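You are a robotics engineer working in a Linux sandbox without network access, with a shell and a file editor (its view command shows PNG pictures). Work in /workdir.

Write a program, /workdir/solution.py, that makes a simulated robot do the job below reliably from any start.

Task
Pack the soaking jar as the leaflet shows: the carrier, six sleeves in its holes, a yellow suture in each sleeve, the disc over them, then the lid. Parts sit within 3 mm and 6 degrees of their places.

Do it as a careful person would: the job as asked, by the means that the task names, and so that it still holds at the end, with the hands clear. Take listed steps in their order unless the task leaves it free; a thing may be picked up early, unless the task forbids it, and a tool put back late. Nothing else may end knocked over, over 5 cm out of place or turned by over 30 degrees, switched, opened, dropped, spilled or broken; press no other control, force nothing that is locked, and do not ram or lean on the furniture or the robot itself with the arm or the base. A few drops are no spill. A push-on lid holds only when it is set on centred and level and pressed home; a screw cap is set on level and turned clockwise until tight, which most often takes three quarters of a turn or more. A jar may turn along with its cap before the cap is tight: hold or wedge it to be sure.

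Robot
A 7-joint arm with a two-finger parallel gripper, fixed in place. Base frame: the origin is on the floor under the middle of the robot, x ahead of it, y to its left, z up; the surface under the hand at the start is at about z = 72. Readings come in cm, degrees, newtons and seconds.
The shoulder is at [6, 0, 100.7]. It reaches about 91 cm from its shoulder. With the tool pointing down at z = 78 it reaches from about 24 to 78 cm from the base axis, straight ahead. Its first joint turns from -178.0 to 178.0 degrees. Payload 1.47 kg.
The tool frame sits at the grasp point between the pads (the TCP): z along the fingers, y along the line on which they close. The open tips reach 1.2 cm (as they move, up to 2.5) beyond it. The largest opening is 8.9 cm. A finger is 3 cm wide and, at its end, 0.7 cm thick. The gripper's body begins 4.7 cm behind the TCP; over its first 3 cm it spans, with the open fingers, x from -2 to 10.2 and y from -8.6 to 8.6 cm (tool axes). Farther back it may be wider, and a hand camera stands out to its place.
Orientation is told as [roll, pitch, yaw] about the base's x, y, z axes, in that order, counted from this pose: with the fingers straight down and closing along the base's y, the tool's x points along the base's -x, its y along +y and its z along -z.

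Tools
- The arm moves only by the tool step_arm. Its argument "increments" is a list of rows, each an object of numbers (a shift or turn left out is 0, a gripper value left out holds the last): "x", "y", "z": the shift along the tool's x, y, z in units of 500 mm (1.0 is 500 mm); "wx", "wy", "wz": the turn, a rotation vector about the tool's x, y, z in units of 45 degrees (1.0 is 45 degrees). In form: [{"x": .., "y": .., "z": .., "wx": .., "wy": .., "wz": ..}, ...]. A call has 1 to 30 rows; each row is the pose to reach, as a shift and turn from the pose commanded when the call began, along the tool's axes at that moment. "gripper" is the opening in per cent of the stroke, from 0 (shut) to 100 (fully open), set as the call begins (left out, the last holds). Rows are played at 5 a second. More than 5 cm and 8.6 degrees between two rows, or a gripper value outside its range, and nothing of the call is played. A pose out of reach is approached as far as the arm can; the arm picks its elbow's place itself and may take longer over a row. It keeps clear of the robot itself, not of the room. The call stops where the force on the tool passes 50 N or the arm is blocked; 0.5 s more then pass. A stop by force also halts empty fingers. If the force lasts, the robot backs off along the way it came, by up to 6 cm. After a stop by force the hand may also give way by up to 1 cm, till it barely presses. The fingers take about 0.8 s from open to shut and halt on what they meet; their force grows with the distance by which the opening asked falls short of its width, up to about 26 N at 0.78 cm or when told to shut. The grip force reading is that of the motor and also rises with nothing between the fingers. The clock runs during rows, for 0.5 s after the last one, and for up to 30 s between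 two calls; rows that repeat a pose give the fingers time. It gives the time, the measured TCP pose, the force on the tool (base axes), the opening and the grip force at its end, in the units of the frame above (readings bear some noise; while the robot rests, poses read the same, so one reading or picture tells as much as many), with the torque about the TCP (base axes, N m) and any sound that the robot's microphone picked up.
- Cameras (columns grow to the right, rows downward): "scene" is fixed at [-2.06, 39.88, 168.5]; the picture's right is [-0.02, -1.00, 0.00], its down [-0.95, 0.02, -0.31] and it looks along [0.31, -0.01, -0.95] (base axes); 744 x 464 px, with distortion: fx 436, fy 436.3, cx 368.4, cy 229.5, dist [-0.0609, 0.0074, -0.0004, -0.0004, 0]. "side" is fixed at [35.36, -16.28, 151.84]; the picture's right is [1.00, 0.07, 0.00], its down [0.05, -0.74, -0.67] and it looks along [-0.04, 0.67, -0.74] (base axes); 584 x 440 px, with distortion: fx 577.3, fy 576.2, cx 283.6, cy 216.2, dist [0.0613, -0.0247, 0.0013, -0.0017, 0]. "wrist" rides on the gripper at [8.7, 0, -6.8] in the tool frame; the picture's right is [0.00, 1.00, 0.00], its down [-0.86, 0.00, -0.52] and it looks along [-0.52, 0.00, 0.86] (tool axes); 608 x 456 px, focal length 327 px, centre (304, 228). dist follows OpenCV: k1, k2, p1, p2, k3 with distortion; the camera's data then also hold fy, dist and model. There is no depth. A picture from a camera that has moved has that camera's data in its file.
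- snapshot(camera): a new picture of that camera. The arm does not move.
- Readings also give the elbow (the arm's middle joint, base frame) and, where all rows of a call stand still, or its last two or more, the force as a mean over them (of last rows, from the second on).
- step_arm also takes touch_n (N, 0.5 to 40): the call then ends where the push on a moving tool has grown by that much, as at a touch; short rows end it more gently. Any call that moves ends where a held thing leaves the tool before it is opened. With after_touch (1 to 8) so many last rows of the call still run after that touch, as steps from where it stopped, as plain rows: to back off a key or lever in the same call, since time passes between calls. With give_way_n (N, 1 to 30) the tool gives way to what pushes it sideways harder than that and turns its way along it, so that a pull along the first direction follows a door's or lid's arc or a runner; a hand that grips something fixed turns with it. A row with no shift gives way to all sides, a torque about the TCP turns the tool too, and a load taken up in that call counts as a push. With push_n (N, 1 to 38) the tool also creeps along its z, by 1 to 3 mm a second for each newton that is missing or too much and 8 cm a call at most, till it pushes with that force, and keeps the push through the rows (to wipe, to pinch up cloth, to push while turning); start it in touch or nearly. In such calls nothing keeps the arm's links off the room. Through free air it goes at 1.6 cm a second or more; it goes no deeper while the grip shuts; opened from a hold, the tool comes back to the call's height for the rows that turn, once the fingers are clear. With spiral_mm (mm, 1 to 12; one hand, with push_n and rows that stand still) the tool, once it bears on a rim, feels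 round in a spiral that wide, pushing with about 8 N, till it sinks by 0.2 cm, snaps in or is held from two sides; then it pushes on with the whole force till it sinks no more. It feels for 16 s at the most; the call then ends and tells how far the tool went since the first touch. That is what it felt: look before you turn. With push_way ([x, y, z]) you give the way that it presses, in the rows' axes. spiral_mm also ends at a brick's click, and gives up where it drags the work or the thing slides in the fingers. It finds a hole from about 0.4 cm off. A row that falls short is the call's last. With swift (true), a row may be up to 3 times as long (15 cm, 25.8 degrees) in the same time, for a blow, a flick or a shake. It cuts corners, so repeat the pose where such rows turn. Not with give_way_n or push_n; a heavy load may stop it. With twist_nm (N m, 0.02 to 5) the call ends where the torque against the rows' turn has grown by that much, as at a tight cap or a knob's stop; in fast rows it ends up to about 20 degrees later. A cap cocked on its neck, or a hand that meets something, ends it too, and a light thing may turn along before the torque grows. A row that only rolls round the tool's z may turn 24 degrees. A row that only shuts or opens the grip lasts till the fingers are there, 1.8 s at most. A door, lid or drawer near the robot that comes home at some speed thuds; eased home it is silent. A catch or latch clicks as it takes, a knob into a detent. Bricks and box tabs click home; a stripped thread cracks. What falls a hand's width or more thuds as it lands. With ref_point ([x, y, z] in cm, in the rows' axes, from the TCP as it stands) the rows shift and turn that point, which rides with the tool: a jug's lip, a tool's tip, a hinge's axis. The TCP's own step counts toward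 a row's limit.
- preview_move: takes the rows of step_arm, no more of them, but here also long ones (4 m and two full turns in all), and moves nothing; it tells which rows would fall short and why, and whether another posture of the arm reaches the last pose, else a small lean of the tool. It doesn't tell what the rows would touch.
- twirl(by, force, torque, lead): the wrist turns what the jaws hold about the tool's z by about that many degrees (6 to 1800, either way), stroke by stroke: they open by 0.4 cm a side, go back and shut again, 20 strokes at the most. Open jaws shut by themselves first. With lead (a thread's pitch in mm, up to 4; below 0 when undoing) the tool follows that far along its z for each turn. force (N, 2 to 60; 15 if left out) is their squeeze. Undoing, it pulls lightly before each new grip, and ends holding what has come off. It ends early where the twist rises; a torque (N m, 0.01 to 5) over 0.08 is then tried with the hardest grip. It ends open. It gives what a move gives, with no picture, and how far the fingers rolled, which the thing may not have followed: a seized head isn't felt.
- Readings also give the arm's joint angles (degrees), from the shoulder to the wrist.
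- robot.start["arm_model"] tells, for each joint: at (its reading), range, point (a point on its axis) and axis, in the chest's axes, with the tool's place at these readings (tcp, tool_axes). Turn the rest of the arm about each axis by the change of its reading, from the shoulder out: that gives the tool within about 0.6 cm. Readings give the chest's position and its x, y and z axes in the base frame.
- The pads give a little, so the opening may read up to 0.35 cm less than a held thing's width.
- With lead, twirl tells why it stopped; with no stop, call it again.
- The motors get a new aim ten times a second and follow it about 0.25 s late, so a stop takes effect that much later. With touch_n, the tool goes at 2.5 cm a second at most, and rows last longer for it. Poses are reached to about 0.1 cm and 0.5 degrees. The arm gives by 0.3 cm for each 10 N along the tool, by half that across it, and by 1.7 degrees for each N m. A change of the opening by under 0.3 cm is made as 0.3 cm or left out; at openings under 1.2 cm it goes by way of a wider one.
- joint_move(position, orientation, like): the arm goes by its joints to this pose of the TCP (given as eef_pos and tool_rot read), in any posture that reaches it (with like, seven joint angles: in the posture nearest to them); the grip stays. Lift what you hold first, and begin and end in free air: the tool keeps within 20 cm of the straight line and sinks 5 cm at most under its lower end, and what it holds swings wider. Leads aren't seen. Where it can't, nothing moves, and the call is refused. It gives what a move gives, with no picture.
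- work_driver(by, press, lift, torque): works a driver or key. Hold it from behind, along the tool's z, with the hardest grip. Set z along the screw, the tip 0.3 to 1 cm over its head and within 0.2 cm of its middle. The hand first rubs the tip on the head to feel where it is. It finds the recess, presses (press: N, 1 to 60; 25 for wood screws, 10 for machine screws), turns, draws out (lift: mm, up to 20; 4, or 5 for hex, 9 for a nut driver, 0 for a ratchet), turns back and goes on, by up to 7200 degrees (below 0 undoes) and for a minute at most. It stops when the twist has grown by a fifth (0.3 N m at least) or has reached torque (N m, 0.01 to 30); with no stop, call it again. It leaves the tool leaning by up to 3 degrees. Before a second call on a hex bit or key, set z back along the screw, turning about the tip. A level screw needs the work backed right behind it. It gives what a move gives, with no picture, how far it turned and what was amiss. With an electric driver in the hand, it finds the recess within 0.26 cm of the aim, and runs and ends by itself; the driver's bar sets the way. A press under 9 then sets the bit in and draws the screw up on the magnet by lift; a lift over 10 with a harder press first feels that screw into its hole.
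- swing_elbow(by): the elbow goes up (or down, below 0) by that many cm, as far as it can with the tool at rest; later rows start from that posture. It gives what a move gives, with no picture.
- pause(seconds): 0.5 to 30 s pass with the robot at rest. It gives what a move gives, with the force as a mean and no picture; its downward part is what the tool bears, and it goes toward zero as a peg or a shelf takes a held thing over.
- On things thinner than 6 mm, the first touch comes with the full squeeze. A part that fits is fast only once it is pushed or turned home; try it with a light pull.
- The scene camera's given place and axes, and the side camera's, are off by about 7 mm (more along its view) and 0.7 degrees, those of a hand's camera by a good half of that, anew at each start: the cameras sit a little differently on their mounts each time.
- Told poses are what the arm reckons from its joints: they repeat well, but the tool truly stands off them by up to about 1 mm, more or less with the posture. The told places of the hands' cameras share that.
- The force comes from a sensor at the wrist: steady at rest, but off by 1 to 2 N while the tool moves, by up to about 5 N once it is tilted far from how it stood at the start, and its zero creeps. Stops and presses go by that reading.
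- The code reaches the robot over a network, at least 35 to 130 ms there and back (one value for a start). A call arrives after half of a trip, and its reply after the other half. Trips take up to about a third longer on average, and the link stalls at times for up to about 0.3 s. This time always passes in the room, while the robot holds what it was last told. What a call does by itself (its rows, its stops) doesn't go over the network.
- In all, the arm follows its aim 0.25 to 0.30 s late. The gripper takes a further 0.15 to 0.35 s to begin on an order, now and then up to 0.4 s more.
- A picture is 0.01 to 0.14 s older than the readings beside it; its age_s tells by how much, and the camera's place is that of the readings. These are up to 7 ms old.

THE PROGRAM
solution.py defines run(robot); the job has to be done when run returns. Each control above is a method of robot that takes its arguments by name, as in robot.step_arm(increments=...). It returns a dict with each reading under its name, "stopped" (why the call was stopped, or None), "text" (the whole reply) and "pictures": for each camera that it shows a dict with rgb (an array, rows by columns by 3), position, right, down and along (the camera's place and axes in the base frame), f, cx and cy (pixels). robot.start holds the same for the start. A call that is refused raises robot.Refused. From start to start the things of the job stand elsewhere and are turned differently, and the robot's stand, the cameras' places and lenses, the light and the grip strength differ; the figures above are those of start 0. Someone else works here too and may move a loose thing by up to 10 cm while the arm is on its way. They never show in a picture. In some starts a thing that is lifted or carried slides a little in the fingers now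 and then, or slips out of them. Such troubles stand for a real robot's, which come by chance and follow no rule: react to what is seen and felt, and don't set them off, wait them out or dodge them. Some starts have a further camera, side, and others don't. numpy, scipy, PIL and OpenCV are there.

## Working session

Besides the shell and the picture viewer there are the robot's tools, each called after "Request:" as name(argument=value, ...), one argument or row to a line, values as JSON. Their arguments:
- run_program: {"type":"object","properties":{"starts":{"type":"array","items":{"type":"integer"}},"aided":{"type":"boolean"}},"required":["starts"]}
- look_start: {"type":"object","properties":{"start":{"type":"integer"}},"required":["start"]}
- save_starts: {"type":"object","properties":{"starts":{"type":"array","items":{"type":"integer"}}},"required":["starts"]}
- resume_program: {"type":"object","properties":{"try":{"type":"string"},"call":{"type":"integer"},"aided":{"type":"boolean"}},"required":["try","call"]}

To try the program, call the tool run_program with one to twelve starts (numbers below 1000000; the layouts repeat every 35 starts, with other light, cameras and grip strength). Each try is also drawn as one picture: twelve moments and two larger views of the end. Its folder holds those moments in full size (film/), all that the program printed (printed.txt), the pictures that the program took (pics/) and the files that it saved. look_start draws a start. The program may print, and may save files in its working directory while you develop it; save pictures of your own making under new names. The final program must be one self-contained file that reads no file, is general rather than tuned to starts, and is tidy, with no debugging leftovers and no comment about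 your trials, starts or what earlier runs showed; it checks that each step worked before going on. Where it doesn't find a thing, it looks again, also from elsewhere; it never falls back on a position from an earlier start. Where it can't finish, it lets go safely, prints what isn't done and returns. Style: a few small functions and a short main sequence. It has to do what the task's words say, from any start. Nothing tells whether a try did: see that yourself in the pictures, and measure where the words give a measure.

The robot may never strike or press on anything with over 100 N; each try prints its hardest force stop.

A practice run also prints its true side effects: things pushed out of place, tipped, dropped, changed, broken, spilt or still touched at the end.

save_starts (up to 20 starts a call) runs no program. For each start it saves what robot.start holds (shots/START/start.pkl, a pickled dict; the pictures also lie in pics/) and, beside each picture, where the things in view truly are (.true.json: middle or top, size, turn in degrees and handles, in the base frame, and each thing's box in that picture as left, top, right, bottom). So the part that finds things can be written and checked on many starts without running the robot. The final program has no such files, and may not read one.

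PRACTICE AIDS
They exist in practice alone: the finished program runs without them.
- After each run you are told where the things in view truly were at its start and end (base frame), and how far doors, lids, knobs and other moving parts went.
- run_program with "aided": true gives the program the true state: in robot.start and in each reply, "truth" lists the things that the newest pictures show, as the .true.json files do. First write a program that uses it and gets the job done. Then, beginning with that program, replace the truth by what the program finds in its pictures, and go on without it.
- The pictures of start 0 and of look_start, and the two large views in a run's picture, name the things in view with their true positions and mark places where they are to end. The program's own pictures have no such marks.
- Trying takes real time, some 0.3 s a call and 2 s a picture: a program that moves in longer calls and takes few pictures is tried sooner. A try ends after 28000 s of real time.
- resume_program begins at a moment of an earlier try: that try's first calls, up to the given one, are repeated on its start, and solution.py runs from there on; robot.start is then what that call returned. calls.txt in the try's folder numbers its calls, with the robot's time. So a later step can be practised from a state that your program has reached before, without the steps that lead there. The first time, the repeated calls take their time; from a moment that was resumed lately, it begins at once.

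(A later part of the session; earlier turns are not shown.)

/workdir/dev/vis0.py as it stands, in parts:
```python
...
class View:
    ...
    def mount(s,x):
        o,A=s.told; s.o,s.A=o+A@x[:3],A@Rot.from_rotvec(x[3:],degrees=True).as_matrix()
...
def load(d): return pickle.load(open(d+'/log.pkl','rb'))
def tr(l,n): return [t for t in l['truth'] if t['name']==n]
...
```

```bash
cd /workdir && cat > dev/vis1.py <<'E'
from collections import namedtuple
import cv2
import numpy as np
from scipy.optimize import least_squares, minimize
from scipy.spatial.transform import Rotation as Rot

TABLE = 72.0
UP = np.array([0, 0, 1.0])
Ring = namedtuple('Ring', 'radius height sign channel orbit phase', defaults=('grey', 0, 0))
HOLES = Ring(0.38, 3.25, 1, orbit=2.9)
LOOKS = dict(
 carrier=[Ring(4.67, 3.4, -1), HOLES],
 jar=[Ring(5.0, 0.6, -1), Ring(5.0, 0.6, 0), Ring(5.25, 0.05, 0), Ring(5.0, 7.95, 1), Ring(5.28, 7.95, 0)],
 disc=[Ring(0.42, 1.6, 1), Ring(1.08, 1.55, 0), Ring(3.8, 0.2, 0), Ring(0.19, 0.2, 1, orbit=3.1, phase=30), Ring(0.19, 0.2, 1, orbit=1.9)],
 lid=[Ring(1.21, 6.8, 1), Ring(5.5, 1.0, 0), Ring(4.6, 1.85, 0)],
 sleeve=[Ring(0.46, 5.8, -1), Ring(0.3, 5.8, 1), Ring(0.42, 2.2, 1, 'blue')],
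 suture=[Ring(0.22, z, -1, 'yellow') for z in (2.6, 4.2, 5.6)])

def unit(angle):
    angle = np.radians(angle)
    return np.stack([np.cos(angle), np.sin(angle), 0 * angle], -1)

class View:
    def __init__(self, picture, tcp, axes, opening, mount):
        self.told = np.array(picture['position']), np.c_[picture['right'], picture['down'], picture['along']]
        self.focal, self.middle = picture['f'], np.array([picture['cx'], picture['cy']])
        self.remount(mount)
        rgb = cv2.GaussianBlur(picture['rgb'].astype(np.float32), (0, 0), 0.7)
        rgb *= 110 / np.median(rgb[:260], axis=(0, 1))
        hidden = np.zeros(rgb.shape[:2], np.uint8)
        end = 2.6 - 1.3 * (opening / 8.88) ** 2
        for side in (1, -1):
            finger = np.array([[x, side * (opening / 2 + y), z] for x in (-1.6, 1.6)
                               for y, z in ((0, end), (0.9, end), (0, -3), (2.5, -3))])
            cv2.fillConvexPoly(hidden, cv2.convexHull(self.project(tcp + finger @ axes.T).astype(np.int32)), 1)
        rgb[hidden > 0] = np.nan
        red, green, blue = cv2.split(rgb)
        self.channels = dict(grey=(red + green + blue) / 3, blue=np.maximum(blue - (red + green) / 2 - 15, 0),
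                             yellow=np.maximum(np.minimum(red, green) - blue - 12, 0))

    def remount(self, mount):
        origin, axes = self.told
        self.origin, self.axes = origin + axes @ mount[:3], axes @ Rot.from_rotvec(mount[3:], degrees=True).as_matrix()

    def project(self, points):
        local = (points - self.origin) @ self.axes
        return local[..., :2] / local[..., 2:] * self.focal + self.middle

    def sample(self, channel, places, offsets):
        a = ((places - self.origin) @ self.axes).astype(np.float32).T[:, :, None]
        b = (offsets @ self.axes).astype(np.float32).T[:, None]
        scale = np.float32(self.focal) / (a[2] + b[2])
        u, v = ((a[i] + b[i]) * scale + np.float32(self.middle[i]) for i in (0, 1))
        return cv2.remap(self.channels[channel], u, v, cv2.INTER_LINEAR, borderValue=np.nan)

    def scores(self, rings, places, yaw, gap, count):
        turn = (np.arange(12 * count) + 0.5) * 30 / count
        result = []
        for ring in rings:
            out = unit(turn * 6 if ring.orbit else turn)
            edge = ring.orbit * unit(yaw + ring.phase + turn // 60 * 60) + ring.height * UP + ring.radius * out
            step = self.sample(ring.channel, places, edge + gap * out) - self.sample(ring.channel, places, edge - gap * out)
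            arcs = step.reshape(-1, 12, count).mean(2)
            result.append(np.nan_to_num(np.arcsinh((arcs * ring.sign if ring.sign else abs(arcs)) / 2)).mean(1))
        return np.array(result)

    def refine(self, rings, place):
        pixel = np.linalg.norm(place - self.origin) / self.focal
        yaws = np.arange(0, 60, 3.0)
        yaw = yaws[np.argmax([self.scores(rings, place[None], yaw, 0.15, 4).sum() for yaw in yaws])]
        pose = np.r_[place[:2], yaw / 20]
        for gap in (0.15, 0.8 * pixel):
            fit = minimize(lambda p: -self.scores(rings, np.r_[p[:2], place[2]][None], p[2] * 20, gap, 8).mean(), pose, method='Nelder-Mead',
                           options=dict(initial_simplex=pose + np.r_[np.zeros((1, 3)), gap * np.eye(3)], xatol=0.005, fatol=0.01))
            pose = fit.x
        place = np.r_[pose[:2], place[2]]
        return -fit.fun, place, pose[2] * 20, self.scores(rings, place[None], pose[2] * 20, gap, 8)[:, 0]

    def search(self, rings, near, span, most=4):
        steps = np.arange(-span, span + 0.01, 0.2)
        grid = near + np.stack(np.broadcast_arrays(steps[:, None], steps, 0), -1)
        plain = [ring for ring in rings if not ring.orbit]
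        rough = np.array([self.scores(plain, row, 0, 0.16, 2).mean(0) for row in grid], np.float32)
        peaks = np.argwhere(rough == cv2.dilate(rough, np.ones((9, 9))))
        peaks = peaks[np.argsort(-rough[tuple(peaks.T)])[:most]]
        return sorted((self.refine(rings, grid[tuple(peak)]) + (rough[tuple(peak)],) for peak in peaks), key=lambda hit: -hit[0])
E
cat > dev/t1.py <<'E'
import sys,time,pickle; sys.path.insert(0,'dev')
from vis1 import *
from vis0 import load,tr,C,J,D,L,S,U
M=pickle.load(open('dev/mounts.pkl','rb'))
N=dict(carrier=C,jar=J,disc=D,lid=L,sleeve=S,suture=U)
for nm in sys.argv[1].split(','):
  for d in M:
    Lg=load(d); T=max((tr(l,N[nm]) for l in Lg[:15]),key=len); T=np.array([t['centre'][:2] for t in T])
    for l in Lg:
        if l['tag']!='survey': continue
        v=View(l['pic'],l['p'],l['R'],l['w'],M[d]*float(sys.argv[2])); t0=time.time()
        H=v.search(LOOKS[nm],np.r_[v.origin[:2],72.6 if nm[0]=='s' else 72],32,4 if len(T)==1 else 9)
        e=[np.linalg.norm(T-h[1][:2],axis=1).min() for h in H]
        good=[(h,x) for h,x in zip(H,e) if x<1]; bad=[h for h,x in zip(H,e) if x>=1]
        print(nm,d[14:],len(tr(l,N[nm])),'good',' '.join('%.2f(%.1f)/%.2f'%(h[0],h[4],x) for h,x in good),good[0][0][3] if good else '','bad',('%.2f(%.1f)'%(bad[0][0],max(b[4] for b in bad)),bad[0][3]) if bad else '','%.1fs'%(time.time()-t0))
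E
python3 dev/t1.py carrier,jar,disc,lid 1
```

```text
carrier 15 1 good 1.59(2.4)/0.14 [2.07 1.12] bad ('0.89(1.9)', array([1.22, 0.55], dtype=float32)) 0.3s
carrier 15 1 good 4.07(4.3)/0.12 [3.96 4.18] bad ('1.16(1.8)', array([1.22, 1.1 ], dtype=float32)) 0.3s
carrier 15 1 good 1.78(2.2)/0.17 [1.65 1.9 ] bad ('1.46(1.7)', array([1.26, 1.67], dtype=float32)) 0.2s
carrier 17 1 good 2.16(2.6)/0.11 [2.18 2.15] bad ('1.11(1.6)', array([1.08, 1.14], dtype=float32)) 0.2s
carrier 17 1 good 4.13(4.2)/0.09 [3.96 4.31] bad ('1.12(2.2)', array([2.03, 0.22], dtype=float32)) 0.2s
carrier 17 1 good 2.29(2.5)/0.11 [2.37 2.2 ] bad ('0.90(1.5)', array([1.02, 0.78], dtype=float32)) 0.2s
carrier 20 1 good 1.88(2.6)/0.18 [2.29 1.47] bad ('0.77(1.4)', array([1.15, 0.39], dtype=float32)) 0.3s
carrier 20 1 good 4.04(4.2)/0.07 [3.94 4.13] bad ('1.08(2.3)', array([1.91, 0.26], dtype=float32)) 0.2s
carrier 20 1 good 1.79(2.5)/0.03 [2.08 1.49] bad ('0.90(1.5)', array([1.59, 0.2 ], dtype=float32)) 0.3s
carrier 3 1 good 2.53(2.9)/0.10 [2.77 2.3 ] bad ('1.06(1.9)', array([1.66, 0.46], dtype=float32)) 0.4s
carrier 3 1 good 3.99(4.3)/0.09 [3.99 4.  ] bad ('0.99(1.9)', array([0.95, 1.04], dtype=float32)) 0.3s
carrier 3 1 good 2.74(2.8)/0.09 [2.72 2.76] bad ('0.81(1.4)', array([1.14, 0.47], dtype=float32)) 0.2s
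carrier 8 1 good 1.95(2.6)/0.10 [2.43 1.47] bad ('1.18(2.1)', array([1.46, 0.89], dtype=float32)) 0.2s
carrier 8 1 good 4.09(4.3)/0.09 [3.99 4.18] bad ('1.52(2.1)', array([1.7 , 1.34], dtype=float32)) 0.3s
carrier 8 1 good 1.90(2.5)/0.20 [2.04 1.76] bad ('0.67(1.4)', array([0.85, 0.5 ], dtype=float32)) 0.2s
carrier 9 1 good 2.33(2.3)/0.15 [2.31 2.35] bad ('0.93(1.5)', array([1.43, 0.43], dtype=float32)) 0.3s
carrier 9 1 good 4.46(4.5)/0.13 [4.33 4.58] bad ('1.18(1.9)', array([1.53, 0.84], dtype=float32)) 0.3s
carrier 9 1 good 2.15(2.4)/0.11 [2.34 1.97] bad ('0.91(1.7)', array([1.43, 0.39], dtype=float32)) 0.3s
jar 15 1 good 1.44(1.5)/0.25 [0.96 1.76 1.92 0.7  1.86] bad ('1.32(1.5)', array([0.6 , 1.17, 1.24, 1.54, 2.04], dtype=float32)) 0.8s
jar 15 1 good 1.50(1.7)/0.19 [1.2  2.05 2.22 0.13 1.91] bad ('2.38(2.7)', array([ 3.77,  3.77,  3.6 , -0.38,  1.12], dtype=float32)) 0.9s
jar 15 1 good 1.34(1.5)/0.22 [1.43 1.83 1.95 0.23 1.26] bad ('1.04(1.3)', array([ 1.69,  1.69,  1.42, -0.37,  0.75], dtype=float32)) 0.7s
jar 17 1 good 1.41(1.5)/0.07 [0.6  1.7  1.91 0.93 1.9 ] bad ('1.38(1.7)', array([0.21, 2.07, 2.06, 1.49, 1.09], dtype=float32)) 0.7s
jar 17 1 good 1.64(1.9)/0.12 [2.09 2.09 2.11 0.48 1.41] bad ('2.46(2.7)', array([3.72, 3.72, 3.79, 0.  , 1.06], dtype=float32)) 0.7s
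jar 17 1 good 1.43(1.6)/0.09 [0.93 2.12 2.26 0.06 1.76] bad ('1.31(1.5)', array([ 2.17,  2.17,  1.76, -0.17,  0.63], dtype=float32)) 0.7s
jar 20 1 good 1.47(1.6)/0.10 [0.47 1.63 2.1  1.23 1.92] bad ('1.29(1.6)', array([1.11, 1.94, 1.93, 0.55, 0.91], dtype=float32)) 0.7s
jar 20 1 good 1.84(1.9)/0.04 [2.01 2.12 2.24 1.03 1.79] bad ('2.45(2.8)', array([ 3.73,  3.73,  3.67, -0.06,  1.17], dtype=float32)) 0.7s
jar 20 1 good 1.57(1.7)/0.03 [1.44 2.12 1.88 0.65 1.75] bad ('1.09(1.4)', array([ 2.04,  2.04,  1.33, -0.21,  0.26], dtype=float32)) 0.7s
jar 3 1 good 1.77(2.0)/0.10 [1.32 1.82 1.95 1.49 2.29] bad ('1.58(2.0)', array([ 2.69,  2.69,  1.79, -0.18,  0.89], dtype=float32)) 0.7s
jar 3 1 good 1.49(1.7)/0.12 [1.71 1.78 1.9  0.74 1.31] bad ('2.45(2.8)', array([ 3.82,  3.82,  3.59, -0.14,  1.19], dtype=float32)) 0.9s
jar 3 1 good 1.71(1.8)/0.08 [1.44 2.17 2.32 0.69 1.94] bad ('1.42(1.5)', array([ 2.62,  2.62,  1.69, -0.13,  0.27], dtype=float32)) 0.7s
jar 8 1 good 1.44(1.7)/0.04 [1.33 1.87 2.38 0.1  1.54] bad ('1.50(1.9)', array([1.05, 2.47, 2.21, 0.66, 1.11], dtype=float32)) 0.7s
jar 8 1 good 1.43(1.7)/0.06 [1.63 1.97 1.94 0.16 1.45] bad ('2.26(2.7)', array([ 3.8 ,  3.8 ,  3.66, -1.23,  1.27], dtype=float32)) 1.1s
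jar 8 1 good 1.00(1.2)/0.07 [ 0.82  1.5   1.95 -0.17  0.88] bad ('1.17(1.3)', array([ 1.88,  1.88,  1.91, -0.13,  0.31], dtype=float32)) 1.2s
jar 9 1 good   bad ('1.25(1.4)', array([ 2.2 ,  2.2 ,  1.67, -0.38,  0.57], dtype=float32)) 1.2s
jar 9 1 good 1.36(1.4)/0.15 [1.24 1.86 1.71 0.55 1.47] bad ('2.58(2.7)', array([ 4.12,  4.12,  3.83, -0.36,  1.2 ], dtype=float32)) 1.1s
jar 9 1 good 1.82(1.9)/0.21 [1.24 2.08 2.12 1.7  1.94] bad ('1.25(1.4)', array([2.25, 2.25, 1.42, 0.04, 0.27], dtype=float32)) 0.9s
disc 15 1 good   bad ('2.54(3.0)', array([3.07, 3.6 , 1.82, 1.99, 2.22], dtype=float32)) 0.7s
disc 15 1 good   bad ('1.55(2.7)', array([4.02, 1.02, 1.26, 0.84, 0.59], dtype=float32)) 0.8s
disc 15 1 good   bad ('1.31(2.2)', array([3.26, 1.78, 0.71, 0.48, 0.29], dtype=float32)) 1.0s
disc 17 1 good   bad ('2.37(3.0)', array([3.04, 3.49, 1.17, 1.93, 2.21], dtype=float32)) 1.1s
disc 17 1 good 1.92(2.9)/0.09 [3.57 2.13 2.71 0.63 0.54] bad ('1.63(2.5)', array([2.93, 1.56, 2.12, 0.91, 0.66], dtype=float32)) 1.1s
disc 17 1 good 2.74(2.9)/0.15 [3.99 2.05 1.57 3.16 2.91] bad ('1.34(2.2)', array([4.18, 1.  , 0.58, 0.59, 0.37], dtype=float32)) 1.1s
disc 20 1 good 2.24(2.6)/0.09 [3.89 2.29 1.42 1.73 1.86] bad ('2.47(3.2)', array([3.33, 3.3 , 1.89, 1.67, 2.15], dtype=float32)) 1.1s
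disc 20 1 good 2.70(3.1)/0.08 [4.08 2.55 1.84 2.51 2.52] bad ('1.55(2.4)', array([ 4.13,  0.43,  1.51,  1.94, -0.23], dtype=float32)) 1.0s
disc 20 1 good 3.26(3.2)/0.05 [4.06 1.97 3.12 3.58 3.58] bad ('1.20(2.1)', array([4.41, 0.31, 0.73, 0.55, 0.02], dtype=float32)) 0.8s
disc 3 1 good   bad ('1.80(2.7)', array([ 3.7 ,  2.77,  1.43,  1.15, -0.05], dtype=float32)) 0.9s
disc 3 1 good 2.13(3.2)/0.08 [3.72 2.48 2.88 0.92 0.64] bad ('1.76(2.6)', array([3.  , 2.  , 1.84, 1.06, 0.9 ], dtype=float32)) 1.1s
disc 3 1 good 2.83(2.7)/0.08 [4.01 2.3  1.37 3.17 3.3 ] bad ('1.45(2.3)', array([4.25, 0.47, 1.44, 0.82, 0.26], dtype=float32)) 1.1s
disc 8 1 good 2.29(2.9)/0.21 [3.68 1.7  2.19 2.17 1.68] bad ('1.77(2.5)', array([3.3 , 1.91, 1.42, 0.97, 1.27], dtype=float32)) 1.1s
disc 8 1 good 2.37(2.9)/0.12 [3.84 2.01 1.78 2.27 1.98] bad ('1.59(2.6)', array([2.87, 2.05, 1.65, 0.55, 0.83], dtype=float32)) 1.1s
disc 8 1 good 2.59(2.9)/0.09 [3.86 2.02 2.06 2.56 2.46] bad ('1.19(2.2)', array([ 3.83,  0.6 ,  0.75,  0.9 , -0.11], dtype=float32)) 1.1s
disc 9 1 good 2.54(2.9)/0.15 [3.85 1.93 1.81 2.59 2.54] bad ('2.08(3.0)', array([4.21, 3.36, 1.11, 1.2 , 0.52], dtype=float32)) 0.9s
disc 9 1 good 2.65(2.7)/0.10 [3.89 2.2  1.8  2.71 2.67] bad ('1.89(2.7)', array([3.98, 1.28, 1.39, 1.96, 0.83], dtype=float32)) 0.6s
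disc 9 1 good 2.99(3.0)/0.09 [4.28 2.29 2.25 3.28 2.85] bad ('1.20(2.1)', array([4.55, 0.05, 0.93, 0.36, 0.13], dtype=float32)) 0.5s
lid 15 1 good 2.58(2.8)/0.06 [2.48 2.76 2.49] bad ('2.47(2.5)', array([3.64, 2.04, 1.72], dtype=float32)) 0.5s
lid 15 1 good   bad ('1.98(2.4)', array([1.94, 1.94, 2.07], dtype=float32)) 0.5s
lid 15 1 good   bad ('1.31(1.4)', array([2.64, 0.47, 0.82], dtype=float32)) 0.7s
lid 17 1 good 3.31(3.5)/0.13 [3.87 3.08 2.97] bad ('1.26(1.6)', array([1.85, 0.91, 1.03], dtype=float32)) 0.4s
lid 17 1 good 2.70(3.0)/0.18 [2.59 2.96 2.56] bad ('2.04(2.3)', array([2.36, 2.2 , 1.55], dtype=float32)) 0.5s
lid 17 1 good   bad ('1.35(1.7)', array([1.6 , 1.16, 1.29], dtype=float32)) 0.5s
lid 20 1 good 3.24(3.5)/0.06 [3.78 3.27 2.66] bad ('1.43(1.7)', array([2.36, 0.77, 1.17], dtype=float32)) 0.4s
lid 20 1 good 2.03(2.3)/0.72 [2.64 1.79 1.65] bad ('1.83(2.2)', array([1.47, 2.07, 1.94], dtype=float32)) 0.4s
lid 20 1 good   bad ('1.33(1.4)', array([2.32, 0.89, 0.79], dtype=float32)) 0.5s
lid 3 1 good 3.46(3.7)/0.04 [4.23 3.26 2.9 ] bad ('1.77(2.2)', array([2.19, 1.41, 1.71], dtype=float32)) 0.6s
lid 3 1 good 2.79(3.1)/0.07 [2.81 3.19 2.37] bad ('2.06(2.4)', array([2.02, 2.09, 2.07], dtype=float32)) 0.5s
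lid 3 1 good   bad ('1.45(1.8)', array([1.45, 1.54, 1.35], dtype=float32)) 0.5s
lid 8 1 good 3.41(3.7)/0.15 [3.84 3.4  2.98] bad ('2.05(2.4)', array([1.67, 2.27, 2.22], dtype=float32)) 0.5s
lid 8 1 good 2.20(2.5)/0.62 [2.4 2.  2.2] bad ('1.87(2.3)', array([1.67, 2.  , 1.95], dtype=float32)) 0.5s
lid 8 1 good   bad ('1.10(1.4)', array([1.75, 0.66, 0.89], dtype=float32)) 0.7s
lid 9 1 good 2.93(3.1)/0.03 [4.3  2.35 2.15] bad ('1.32(1.7)', array([1.87, 1.24, 0.86], dtype=float32)) 0.5s
lid 9 1 good 2.65(2.8)/0.09 [2.94 2.8  2.2 ] bad ('2.23(2.6)', array([2.66, 2.55, 1.49], dtype=float32)) 0.5s
lid 9 1 good   bad ('1.18(1.5)', array([1.2 , 1.28, 1.07], dtype=float32)) 0.5s
```

```bash
cd /workdir && python3 - <<'E'
s=open('dev/vis1.py').read()
a=s.index("    def scores("); 
s=s[:a]+'''    def steps(self, ring, places, yaw, gap, count, skew=0):
        turn = (np.arange(12 * count) + 0.5) * 30 / count
        angle = turn * 6 if ring.orbit else turn
        edge = ring.orbit * unit(yaw + ring.phase + turn // 60 * 60) + ring.height * UP + ring.radius * unit(angle)
        outer, inner = (self.sample(ring.channel, places, edge + side * unit(angle + skew)) for side in (gap, -gap))
        return (outer - inner).reshape(-1, 12, count)

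    def strength(self, ring, *where):
        arcs = self.steps(ring, *where).mean(2)
        return np.nan_to_num(np.arcsinh((arcs * ring.sign if ring.sign else abs(arcs)) / 2)).mean(1)

    def clarity(self, ring, *where):
        across, along = self.steps(ring, *where), self.steps(ring, *where, 90)
        energy = (across ** 2 + along ** 2).mean(2) + 2
        across, along = across.mean(2), along.mean(2)
        return np.nan_to_num((across * (abs(across) * ring.sign if ring.sign else across) - along ** 2) / energy).mean(1)

    def refine(self, rings, place):
        pixel = np.linalg.norm(place - self.origin) / self.focal
        cost = lambda pose, gap: -sum(self.strength(ring, np.r_[pose[:2], place[2]][None], pose[2] * 20, gap, 8)[0] for ring in rings)
        pose = min((np.r_[place[:2], yaw / 20] for yaw in range(0, 60, 3)), key=lambda pose: cost(pose, 0.15))
        for gap in (0.15, 0.8 * pixel):
            pose = minimize(cost, pose, gap, method='Nelder-Mead',
                           options=dict(initial_simplex=pose + np.r_[np.zeros((1, 3)), gap * np.eye(3)], xatol=0.005, fatol=0.01)).x
        place = np.r_[pose[:2], place[2]]
        c = np.array([self.clarity(ring, place[None], pose[2] * 20, gap, 8)[0] for ring in rings])
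        return c.mean(), place, pose[2] * 20, c

    def search(self, rings, near, span, most=4):
        steps = np.arange(-span, span + 0.01, 0.2)
        grid = near + np.stack(np.broadcast_arrays(steps[:, None], steps, 0), -1)
        plain = [ring for ring in rings if not ring.orbit]
        rough = np.array([np.mean([self.clarity(ring, row, 0, 0.16, 3) for ring in plain], 0) for row in grid], np.float32)
        peaks = np.argwhere(rough == cv2.dilate(rough, np.ones((9, 9))))
        peaks = peaks[np.argsort(-rough[tuple(peaks.T)])[:most]]
        return sorted((self.refine(rings, grid[tuple(peak)]) + (rough[tuple(peak)],) for peak in peaks), key=lambda hit: -hit[0])
'''
open('dev/vis1.py','w').write(s)
s=open('dev/t1.py').read().replace("(%.1f)","(%.2f)").replace("('%.2f(%.2f)'%(bad[0][0],max(b[4] for b in bad)),bad[0][3])","'%.2f(%.2f) %s'%(bad[0][0],max(b[4] for b in bad),bad[0][3])")
open('dev/t1.py','w').write(s)
E
(python3 dev/t1.py jar,lid 1 > /tmp/o1 & python3 dev/t1.py disc,carrier 1 > /tmp/o2; wait); cat /tmp/o1; head -24 /tmp/o2
```

```text
jar 15 1 good 0.45(0.47)/0.25 [0.35 0.57 0.7  0.15 0.5 ] bad 0.28(0.29) [ 0.5   0.5   0.45 -0.03 -0.  ] 2.7s
jar 15 1 good 0.50(0.50)/0.19 [0.41 0.67 0.74 0.08 0.62] bad 0.58(0.60) [ 0.98  0.98  0.96 -0.1   0.08] 2.7s
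jar 15 1 good 0.40(0.40)/0.22 [ 0.46  0.54  0.72 -0.06  0.32] bad 0.23(0.22) [ 0.41  0.41  0.38 -0.11  0.05] 2.7s
jar 17 1 good 0.51(0.48)/0.07 [0.2  0.59 0.7  0.42 0.63] bad 0.49(0.54) [-0.1   0.59  0.65  0.73  0.55] 2.9s
jar 17 1 good 0.53(0.56)/0.12 [0.64 0.64 0.65 0.29 0.44] bad 0.65(0.70) [0.97 0.97 0.98 0.11 0.24] 3.3s
jar 17 1 good 0.46(0.44)/0.09 [0.31 0.65 0.74 0.07 0.52] bad 0.30(0.30) [ 0.55  0.55  0.43 -0.1   0.07] 2.9s
jar 20 1 good 0.51(0.48)/0.10 [0.14 0.65 0.82 0.39 0.57] bad 0.35(0.39) [0.28 0.65 0.55 0.14 0.15] 3.0s
jar 20 1 good 0.60(0.57)/0.04 [0.67 0.68 0.71 0.39 0.55] bad 0.64(0.67) [0.97 0.97 0.97 0.07 0.23] 3.3s
jar 20 1 good 0.49(0.49)/0.03 [0.36 0.64 0.64 0.28 0.56] bad 0.27(0.26) [ 0.5   0.5   0.39 -0.07  0.02] 2.5s
jar 3 1 good 0.54(0.55)/0.10 [0.36 0.56 0.71 0.43 0.64] bad 0.48(0.54) [0.04 0.56 0.52 0.71 0.57] 2.2s
jar 3 1 good 0.54(0.58)/0.12 [0.61 0.61 0.75 0.26 0.49] bad 0.65(0.68) [0.96 0.96 0.93 0.11 0.28] 2.0s
jar 3 1 good 0.53(0.50)/0.08 [0.38 0.69 0.7  0.29 0.61] bad 0.30(0.33) [ 0.61  0.61  0.37 -0.07  0.  ] 2.1s
jar 8 1 good 0.54(0.54)/0.04 [0.5  0.72 0.84 0.11 0.51] bad 0.54(0.57) [0.38 0.52 0.62 0.57 0.62] 2.8s
jar 8 1 good 0.55(0.58)/0.06 [0.57 0.76 0.74 0.12 0.56] bad 0.54(0.53) [ 0.99  0.99  0.98 -0.26 -0.01] 3.4s
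jar 8 1 good 0.35(0.38)/0.07 [ 0.27  0.56  0.76 -0.11  0.27] bad 0.30(0.29) [ 0.49  0.49  0.55 -0.03 -0.01] 2.9s
jar 9 1 good   bad 0.33(0.39) [-0.29  0.44  0.34  0.69  0.45] 2.7s
jar 9 1 good 0.48(0.48)/0.15 [0.43 0.66 0.66 0.21 0.44] bad 0.58(0.59) [ 0.95  0.95  0.9  -0.03  0.12] 2.6s
jar 9 1 good 0.55(0.55)/0.21 [0.32 0.72 0.67 0.5  0.55] bad 0.22(0.26) [ 0.52  0.52  0.22 -0.08 -0.06] 2.5s
lid 15 1 good 0.69(0.68)/0.05 [0.63 0.74 0.71] bad 0.39(0.38) [0.7  0.33 0.14] 2.1s
lid 15 1 good 0.37(0.38)/0.66 [0.  0.5 0.6] bad 0.48(0.54) [0.43 0.62 0.39] 2.8s
lid 15 1 good   bad 0.29(0.32) [-0.05  0.44  0.5 ] 1.5s
lid 17 1 good 0.92(0.89)/0.13 [0.9  0.95 0.92] bad 0.29(0.33) [0.04 0.44 0.4 ] 1.5s
lid 17 1 good 0.72(0.76)/0.18 [0.67 0.78 0.71] bad 0.47(0.53) [0.28 0.66 0.49] 2.8s
lid 17 1 good   bad 0.28(0.32) [0.25 0.31 0.29] 1.5s
lid 20 1 good 0.90(0.88)/0.06 [0.91 0.97 0.82] bad 0.27(0.32) [0.17 0.31 0.32] 1.5s
lid 20 1 good 0.58(0.54)/0.08 [0.59 0.73 0.41] bad 0.45(0.50) [0.2  0.66 0.48] 1.7s
lid 20 1 good   bad 0.24(0.31) [0.17 0.24 0.32] 1.8s
lid 3 1 good 0.89(0.88)/0.04 [0.95 0.94 0.79] bad 0.28(0.33) [0.   0.27 0.56] 1.8s
lid 3 1 good 0.74(0.74)/0.07 [0.63 0.88 0.7 ] bad 0.53(0.57) [0.47 0.69 0.43] 1.8s
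lid 3 1 good   bad 0.37(0.40) [0.18 0.52 0.4 ] 1.9s
lid 8 1 good 0.90(0.88)/0.15 [0.9  0.97 0.84] bad 0.40(0.47) [0.01 0.54 0.64] 1.8s
lid 8 1 good 0.60(0.59)/0.28 [0.67 0.74 0.38] bad 0.41(0.44) [0.24 0.64 0.36] 1.8s
lid 8 1 good   bad 0.33(0.35) [-0.02  0.47  0.52] 1.8s
lid 9 1 good 0.79(0.79)/0.03 [0.98 0.72 0.67] bad 0.30(0.38) [0.   0.42 0.47] 1.8s
lid 9 1 good 0.74(0.69)/0.09 [0.75 0.78 0.69] bad 0.52(0.57) [0.42 0.7  0.45] 1.9s
lid 9 1 good   bad 0.25(0.32) [0.   0.41 0.34] 1.8s
disc 15 1 good   bad 0.23(0.46) [0.22 0.29 0.46 0.11 0.07] 2.1s
disc 15 1 good   bad 0.28(0.46) [ 0.97  0.14  0.17  0.3  -0.15] 2.0s
disc 15 1 good   bad 0.29(0.49) [0.84 0.21 0.34 0.03 0.04] 1.9s
disc 17 1 good   bad 0.24(0.43) [ 0.7   0.24  0.28  0.04 -0.06] 1.8s
disc 17 1 good 0.49(0.76)/0.09 [ 0.93  0.58  0.97  0.04 -0.07] bad 0.28(0.51) [0.82 0.06 0.32 0.08 0.09] 1.8s
disc 17 1 good 0.80(0.71)/0.15 [0.99 0.52 0.64 0.97 0.87] bad 0.25(0.44) [ 0.93  0.03  0.33 -0.05 -0.  ] 1.8s
disc 20 1 good 0.63(0.69)/0.09 [0.92 0.63 0.53 0.49 0.56] bad 0.23(0.45) [ 0.23  0.5   0.47  0.07 -0.11] 1.8s
disc 20 1 good 0.82(0.78)/0.08 [0.99 0.75 0.69 0.85 0.84] bad 0.28(0.49) [ 0.98  0.06  0.3   0.28 -0.23] 1.9s
disc 20 1 good 0.86(0.78)/0.05 [0.99 0.44 0.98 0.95 0.94] bad 0.20(0.41) [ 0.76  0.24  0.1  -0.03 -0.04] 2.0s
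disc 3 1 good   bad 0.24(0.47) [ 0.94  0.04  0.33  0.1  -0.23] 1.9s
disc 3 1 good 0.56(0.79)/0.08 [0.91 0.61 0.98 0.16 0.12] bad 0.27(0.47) [ 0.91  0.12  0.32  0.08 -0.07] 1.7s
disc 3 1 good 0.82(0.63)/0.08 [1.   0.6  0.56 0.98 0.98] bad 0.25(0.38) [0.7  0.33 0.01 0.09 0.14] 1.5s
disc 8 1 good 0.70(0.84)/0.21 [0.92 0.6  0.86 0.67 0.47] bad 0.34(0.53) [ 0.93  0.27  0.33  0.15 -0.01] 1.7s
disc 8 1 good 0.78(0.81)/0.12 [0.99 0.73 0.73 0.76 0.7 ] bad 0.18(0.41) [ 0.64  0.59 -0.1  -0.13 -0.08] 2.0s
disc 8 1 good 0.90(0.83)/0.09 [0.99 0.72 0.92 0.94 0.92] bad 0.22(0.39) [ 0.96  0.06  0.04  0.09 -0.05] 2.1s
disc 9 1 good 0.72(0.78)/0.15 [0.89 0.52 0.77 0.72 0.71] bad 0.19(0.39) [ 0.56  0.26  0.2  -0.02 -0.06] 2.2s
disc 9 1 good 0.79(0.70)/0.11 [0.95 0.63 0.74 0.78 0.84] bad 0.26(0.47) [ 0.89  0.2   0.17  0.22 -0.19] 2.2s
disc 9 1 good 0.76(0.70)/0.09 [0.95 0.58 0.77 0.83 0.67] bad 0.22(0.50) [ 0.61  0.33  0.28 -0.05 -0.06] 2.2s
carrier 15 1 good 0.30(0.52)/0.46 [0.48 0.11] bad 0.24(0.43) [0.47 0.02] 0.8s
carrier 15 1 good 0.98(0.99)/0.12 [0.99 0.97] bad 0.23(0.49) [ 0.49 -0.03] 0.7s
carrier 15 1 good 0.36(0.41)/0.17 [0.41 0.32] bad 0.29(0.54) [0.44 0.14] 0.7s
carrier 17 1 good 0.51(0.61)/0.11 [0.54 0.49] bad 0.22(0.41) [0.33 0.1 ] 0.6s
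carrier 17 1 good 0.98(0.99)/0.09 [0.97 0.98] bad 0.31(0.70) [ 0.63 -0.02] 0.7s
carrier 17 1 good 0.50(0.55)/0.11 [0.55 0.46] bad 0.24(0.47) [0.32 0.16] 0.6s
```

```bash
cd /workdir && python3 - <<'E'
s=open('dev/vis1.py').read()
a=s.index("    def search("); 
s=s[:a]+'''    def search(self, rings, near, span, most=4):
        steps = np.arange(-span, span + 0.01, 0.2)
        places = near + np.stack(np.broadcast_arrays(steps[:, None], steps, 0), -1).reshape(-1, 3)
        rough = np.zeros(len(places))
        for ring in (ring for ring in rings if not ring.orbit):
            rough += np.concatenate([self.clarity(ring, some, 0, 0.16, 3) for some in np.array_split(places, 1 + len(places) // 1000)])
            best = np.argsort(-rough)[:max(1000, len(places) // 8)]
            places, rough = places[best], rough[best]
        hits = []
        while len(places) and len(hits) < most:
            hits.append(self.refine(rings, places[0])+(0,))
            places = places[np.linalg.norm(places - places[0], axis=1) > 1]
        return sorted(hits, key=lambda hit: -hit[0])
'''
s=s.replace("return c.mean(), place","return (c.mean()+c.min())/2, place")
s=s.replace("[Ring(5.0, 0.6, -1), Ring(5.0, 0.6, 0), Ring(5.25, 0.05, 0), Ring(5.0, 7.95, 1), Ring(5.28, 7.95, 0)]","[Ring(5.25, 0.05, 0), Ring(5.28, 7.95, 0), Ring(5.0, 0.6, 0), Ring(5.0, 7.95, 0)]")
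open('dev/vis1.py','w').write(s)
s=open('dev/t1.py').read().replace("'%.2f(%.2f)/%.2f'%(h[0],h[4],x)","'%.2f/%.2f'%(h[0],x)").replace("'%.2f(%.2f) %s'%(bad[0][0],max(b[4] for b in bad),bad[0][3])","'%.2f %s'%(bad[0][0],bad[0][3])")
open('dev/t1.py','w').write(s)
E
(python3 dev/t1.py jar 1 > /tmp/o1 & python3 dev/t1.py sleeve,suture 1 > /tmp/o2; wait); cat /tmp/o1; grep -v "good   bad 0.[01]" /tmp/o2
```

```text
jar 15 1 good 0.53/0.22 [0.73 0.47 0.61 0.57] bad 0.23 [0.49 0.16 0.4  0.17] 0.9s
jar 15 1 good 0.64/0.19 [0.75 0.61 0.67 0.67] bad 0.33 [0.27 0.38 0.38 0.55] 1.0s
jar 15 1 good 0.31/0.15 [0.77 0.32 0.55 0.16] bad 0.18 [0.1  0.39 0.15 0.42] 0.8s
jar 17 1 good 0.60/0.15 [0.7  0.64 0.62 0.56] bad 0.60 [0.7  0.55 0.61 0.72] 0.9s
jar 17 1 good 0.54/0.15 [0.67 0.45 0.65 0.79] bad 0.41 [0.97 0.24 0.96 0.22] 0.8s
jar 17 1 good 0.58/0.09 [0.74 0.52 0.66 0.62] bad 0.16 [0.33 0.14 0.34 0.1 ] 0.8s
jar 20 1 good 0.58/0.06 [0.84 0.55 0.66 0.51] bad 0.41 [0.36 0.52 0.36 0.63] 0.8s
jar 20 1 good 0.61/0.03 [0.7  0.56 0.68 0.67] bad 0.40 [0.97 0.23 0.97 0.2 ] 0.8s
jar 20 1 good 0.59/0.04 [0.64 0.58 0.62 0.57] bad 0.22 [0.33 0.18 0.28 0.26] 0.8s
jar 3 1 good 0.59/0.05 [0.76 0.65 0.56 0.58] bad 0.52 [0.66 0.55 0.45 0.69] 0.8s
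jar 3 1 good 0.56/0.03 [0.77 0.49 0.59 0.69] bad 0.40 [0.93 0.28 0.97 0.21] 0.8s
jar 3 1 good 0.58/0.08 [0.7  0.61 0.69 0.52] bad 0.23 [0.27 0.19 0.42 0.23] 0.8s
jar 8 1 good 0.62/0.04 [0.83 0.51 0.73 0.84] bad 0.55 [0.52 0.63 0.51 0.68] 0.8s
jar 8 1 good 0.64/0.04 0.63/0.04 [0.75 0.56 0.77 0.77] bad 0.29 [0.25 0.33 0.34 0.38] 0.8s
jar 8 1 good 0.25/0.13 [0.66 0.23 0.53 0.11] bad 0.29 [0.29 0.3  0.3  0.3 ] 0.8s
jar 9 1 good   bad 0.44 [0.38 0.42 0.46 0.7 ] 0.7s
jar 9 1 good 0.41/0.13 [0.65 0.44 0.67 0.3 ] bad 0.32 [0.91 0.12 0.95 0.12] 0.8s
jar 9 1 good 0.59/0.16 [0.7  0.52 0.73 0.64] bad 0.17 [0.26 0.14 0.23 0.18] 0.8s
sleeve 15 6 good 0.75/0.23 0.71/0.18 [0.96 0.95 0.64] bad 0.07 [0.01 0.31 0.12] 2.4s
sleeve 15 6 good 0.77/0.17 0.76/0.18 0.76/0.21 0.75/0.13 0.71/0.18 0.52/0.23 [0.99 0.98 0.66] bad 0.09 [0.17 0.39 0.  ] 1.3s
sleeve 15 6 good 0.77/0.11 0.76/0.10 0.76/0.16 0.75/0.14 0.75/0.13 0.73/0.09 [0.99 0.98 0.67] bad 0.25 [0.98 0.53 0.  ] 1.2s
sleeve 17 6 good 0.71/0.13 [0.94 0.89 0.6 ] bad 0.18 [0.11 0.94 0.  ] 1.2s
sleeve 17 6 good 0.75/0.12 0.74/0.06 0.72/0.18 0.72/0.18 [0.93 0.93 0.65] bad 0.08 [0.35 0.14 0.  ] 1.2s
sleeve 17 6 good 0.76/0.05 0.75/0.11 0.73/0.10 0.73/0.14 0.73/0.13 0.72/0.15 [0.96 0.95 0.67] bad 0.14 [0.2  0.66 0.  ] 1.1s
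sleeve 20 6 good 0.74/0.08 0.74/0.10 0.73/0.13 0.45/0.09 [0.97 0.96 0.63] bad 0.16 [0.32 0.67 0.  ] 1.0s
sleeve 20 6 good 0.78/0.11 0.74/0.08 0.73/0.04 0.72/0.09 0.72/0.03 0.70/0.05 [0.98 0.97 0.68] bad 0.14 [0.57 0.29 0.  ] 1.1s
sleeve 3 6 good 0.74/0.09 0.73/0.09 0.71/0.04 0.70/0.05 0.68/0.09 0.66/0.04 [0.88 0.86 0.68] bad 0.10 [0.01 0.61 0.  ] 1.3s
sleeve 3 6 good 0.76/0.06 0.71/0.13 0.45/0.12 0.42/0.07 0.32/0.08 0.14/0.10 [0.92 0.72 0.76] bad 0.15 [0.23 0.67 0.  ] 1.3s
sleeve 8 6 good 0.78/0.13 [0.98 0.93 0.7 ] bad 0.12 [0.21 0.51 0.  ] 1.0s
sleeve 8 6 good 0.84/0.12 0.81/0.06 0.80/0.10 0.77/0.13 0.76/0.08 0.76/0.09 [0.99 0.97 0.78] bad 0.17 [0.18 0.81 0.  ] 1.0s
sleeve 8 6 good 0.72/0.11 0.72/0.09 0.71/0.06 0.70/0.09 0.68/0.07 0.62/0.05 [0.98 0.88 0.62] bad 0.15 [0.22 0.67 0.  ] 1.1s
sleeve 9 6 good 0.68/0.14 [0.83 0.75 0.62] bad 0.13 [0.19 0.57 0.  ] 1.3s
sleeve 9 6 good 0.74/0.11 0.71/0.15 0.68/0.11 0.68/0.16 0.46/0.11 0.44/0.07 [0.92 0.87 0.66] bad 0.11 [0.34 0.32 0.  ] 1.2s
sleeve 9 6 good 0.72/0.15 0.72/0.09 0.58/0.17 -0.04/0.15 -0.05/0.26 [0.93 0.87 0.63] bad 0.23 [0.89 0.47 0.  ] 1.1s
suture 15 6 good 0.37/0.10 0.36/0.09 0.35/0.09 0.35/0.06 0.31/0.08 0.24/0.06 0.13/0.95 [0.44 0.3  0.55] bad 0.12 [0.74 0.   0.  ] 1.0s
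suture 15 6 good 0.10/0.28 0.06/0.96 [0.59 0.04 0.  ] bad 0.02 [0.12 0.   0.  ] 0.7s
suture 17 6 good 0.45/0.09 0.40/0.12 0.35/0.09 0.33/0.08 0.31/0.17 0.29/0.06 [0.43 0.44 0.56] bad 0.10 [ 0.61 -0.    0.  ] 1.1s
suture 17 6 good 0.35/0.23 0.26/0.18 0.10/0.89 [0.66 0.49 0.23] bad 0.19 [0.   0.66 0.46] 1.2s
suture 17 6 good 0.09/0.40 [0.54 0.   0.  ] bad 0.11 [0.65 0.   0.  ] 1.2s
suture 20 6 good 0.41/0.04 0.34/0.06 0.34/0.13 0.31/0.07 0.29/0.10 0.06/0.43 [0.46 0.35 0.61] bad 0.10 [ 0.61 -0.    0.  ] 1.2s
suture 20 6 good 0.29/0.08 0.19/0.07 0.11/0.13 0.09/0.07 [0.31 0.24 0.45] bad 0.29 [0.42 0.36 0.24] 1.2s
suture 3 6 good 0.32/0.17 0.32/0.19 0.24/0.15 0.12/0.84 0.12/0.90 0.11/0.23 0.05/0.46 [0.5  0.26 0.41] bad 0.09 [0.11 0.43 0.  ] 1.2s
suture 3 6 good 0.43/0.17 0.39/0.10 0.27/0.17 0.14/0.99 0.06/0.24 [0.45 0.41 0.46] bad 0.09 [0.53 0.   0.  ] 1.2s
suture 8 6 good 0.41/0.14 0.39/0.19 0.33/0.19 0.33/0.13 0.32/0.17 0.25/0.12 [0.42 0.4  0.44] bad 0.11 [0.65 0.   0.  ] 1.2s
suture 8 4 good 0.39/0.15 0.31/0.19 0.11/0.64 [0.41 0.36 0.48] bad 0.08 [ 0.5 -0.   0. ] 1.1s
suture 8 5 good 0.38/0.43 0.32/0.92 0.19/0.15 0.09/0.77 0.03/0.82 [0.4  0.39 0.38] bad 0.32 [0.27 0.42 0.45] 1.1s
suture 9 6 good 0.38/0.13 0.38/0.19 0.38/0.12 0.32/0.09 0.30/0.06 0.27/0.18 [0.35 0.36 0.52] bad 0.10 [ 0.64 -0.    0.  ] 1.1s
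suture 9 6 good 0.29/0.12 0.23/0.16 0.06/0.20 [0.29 0.36 0.28] bad 0.15 [0.56 0.31 0.  ] 1.2s
suture 9 6 good 0.13/0.37 [0.52 0.25 0.  ] bad 0.07 [0.45 0.   0.  ] 1.0s
```

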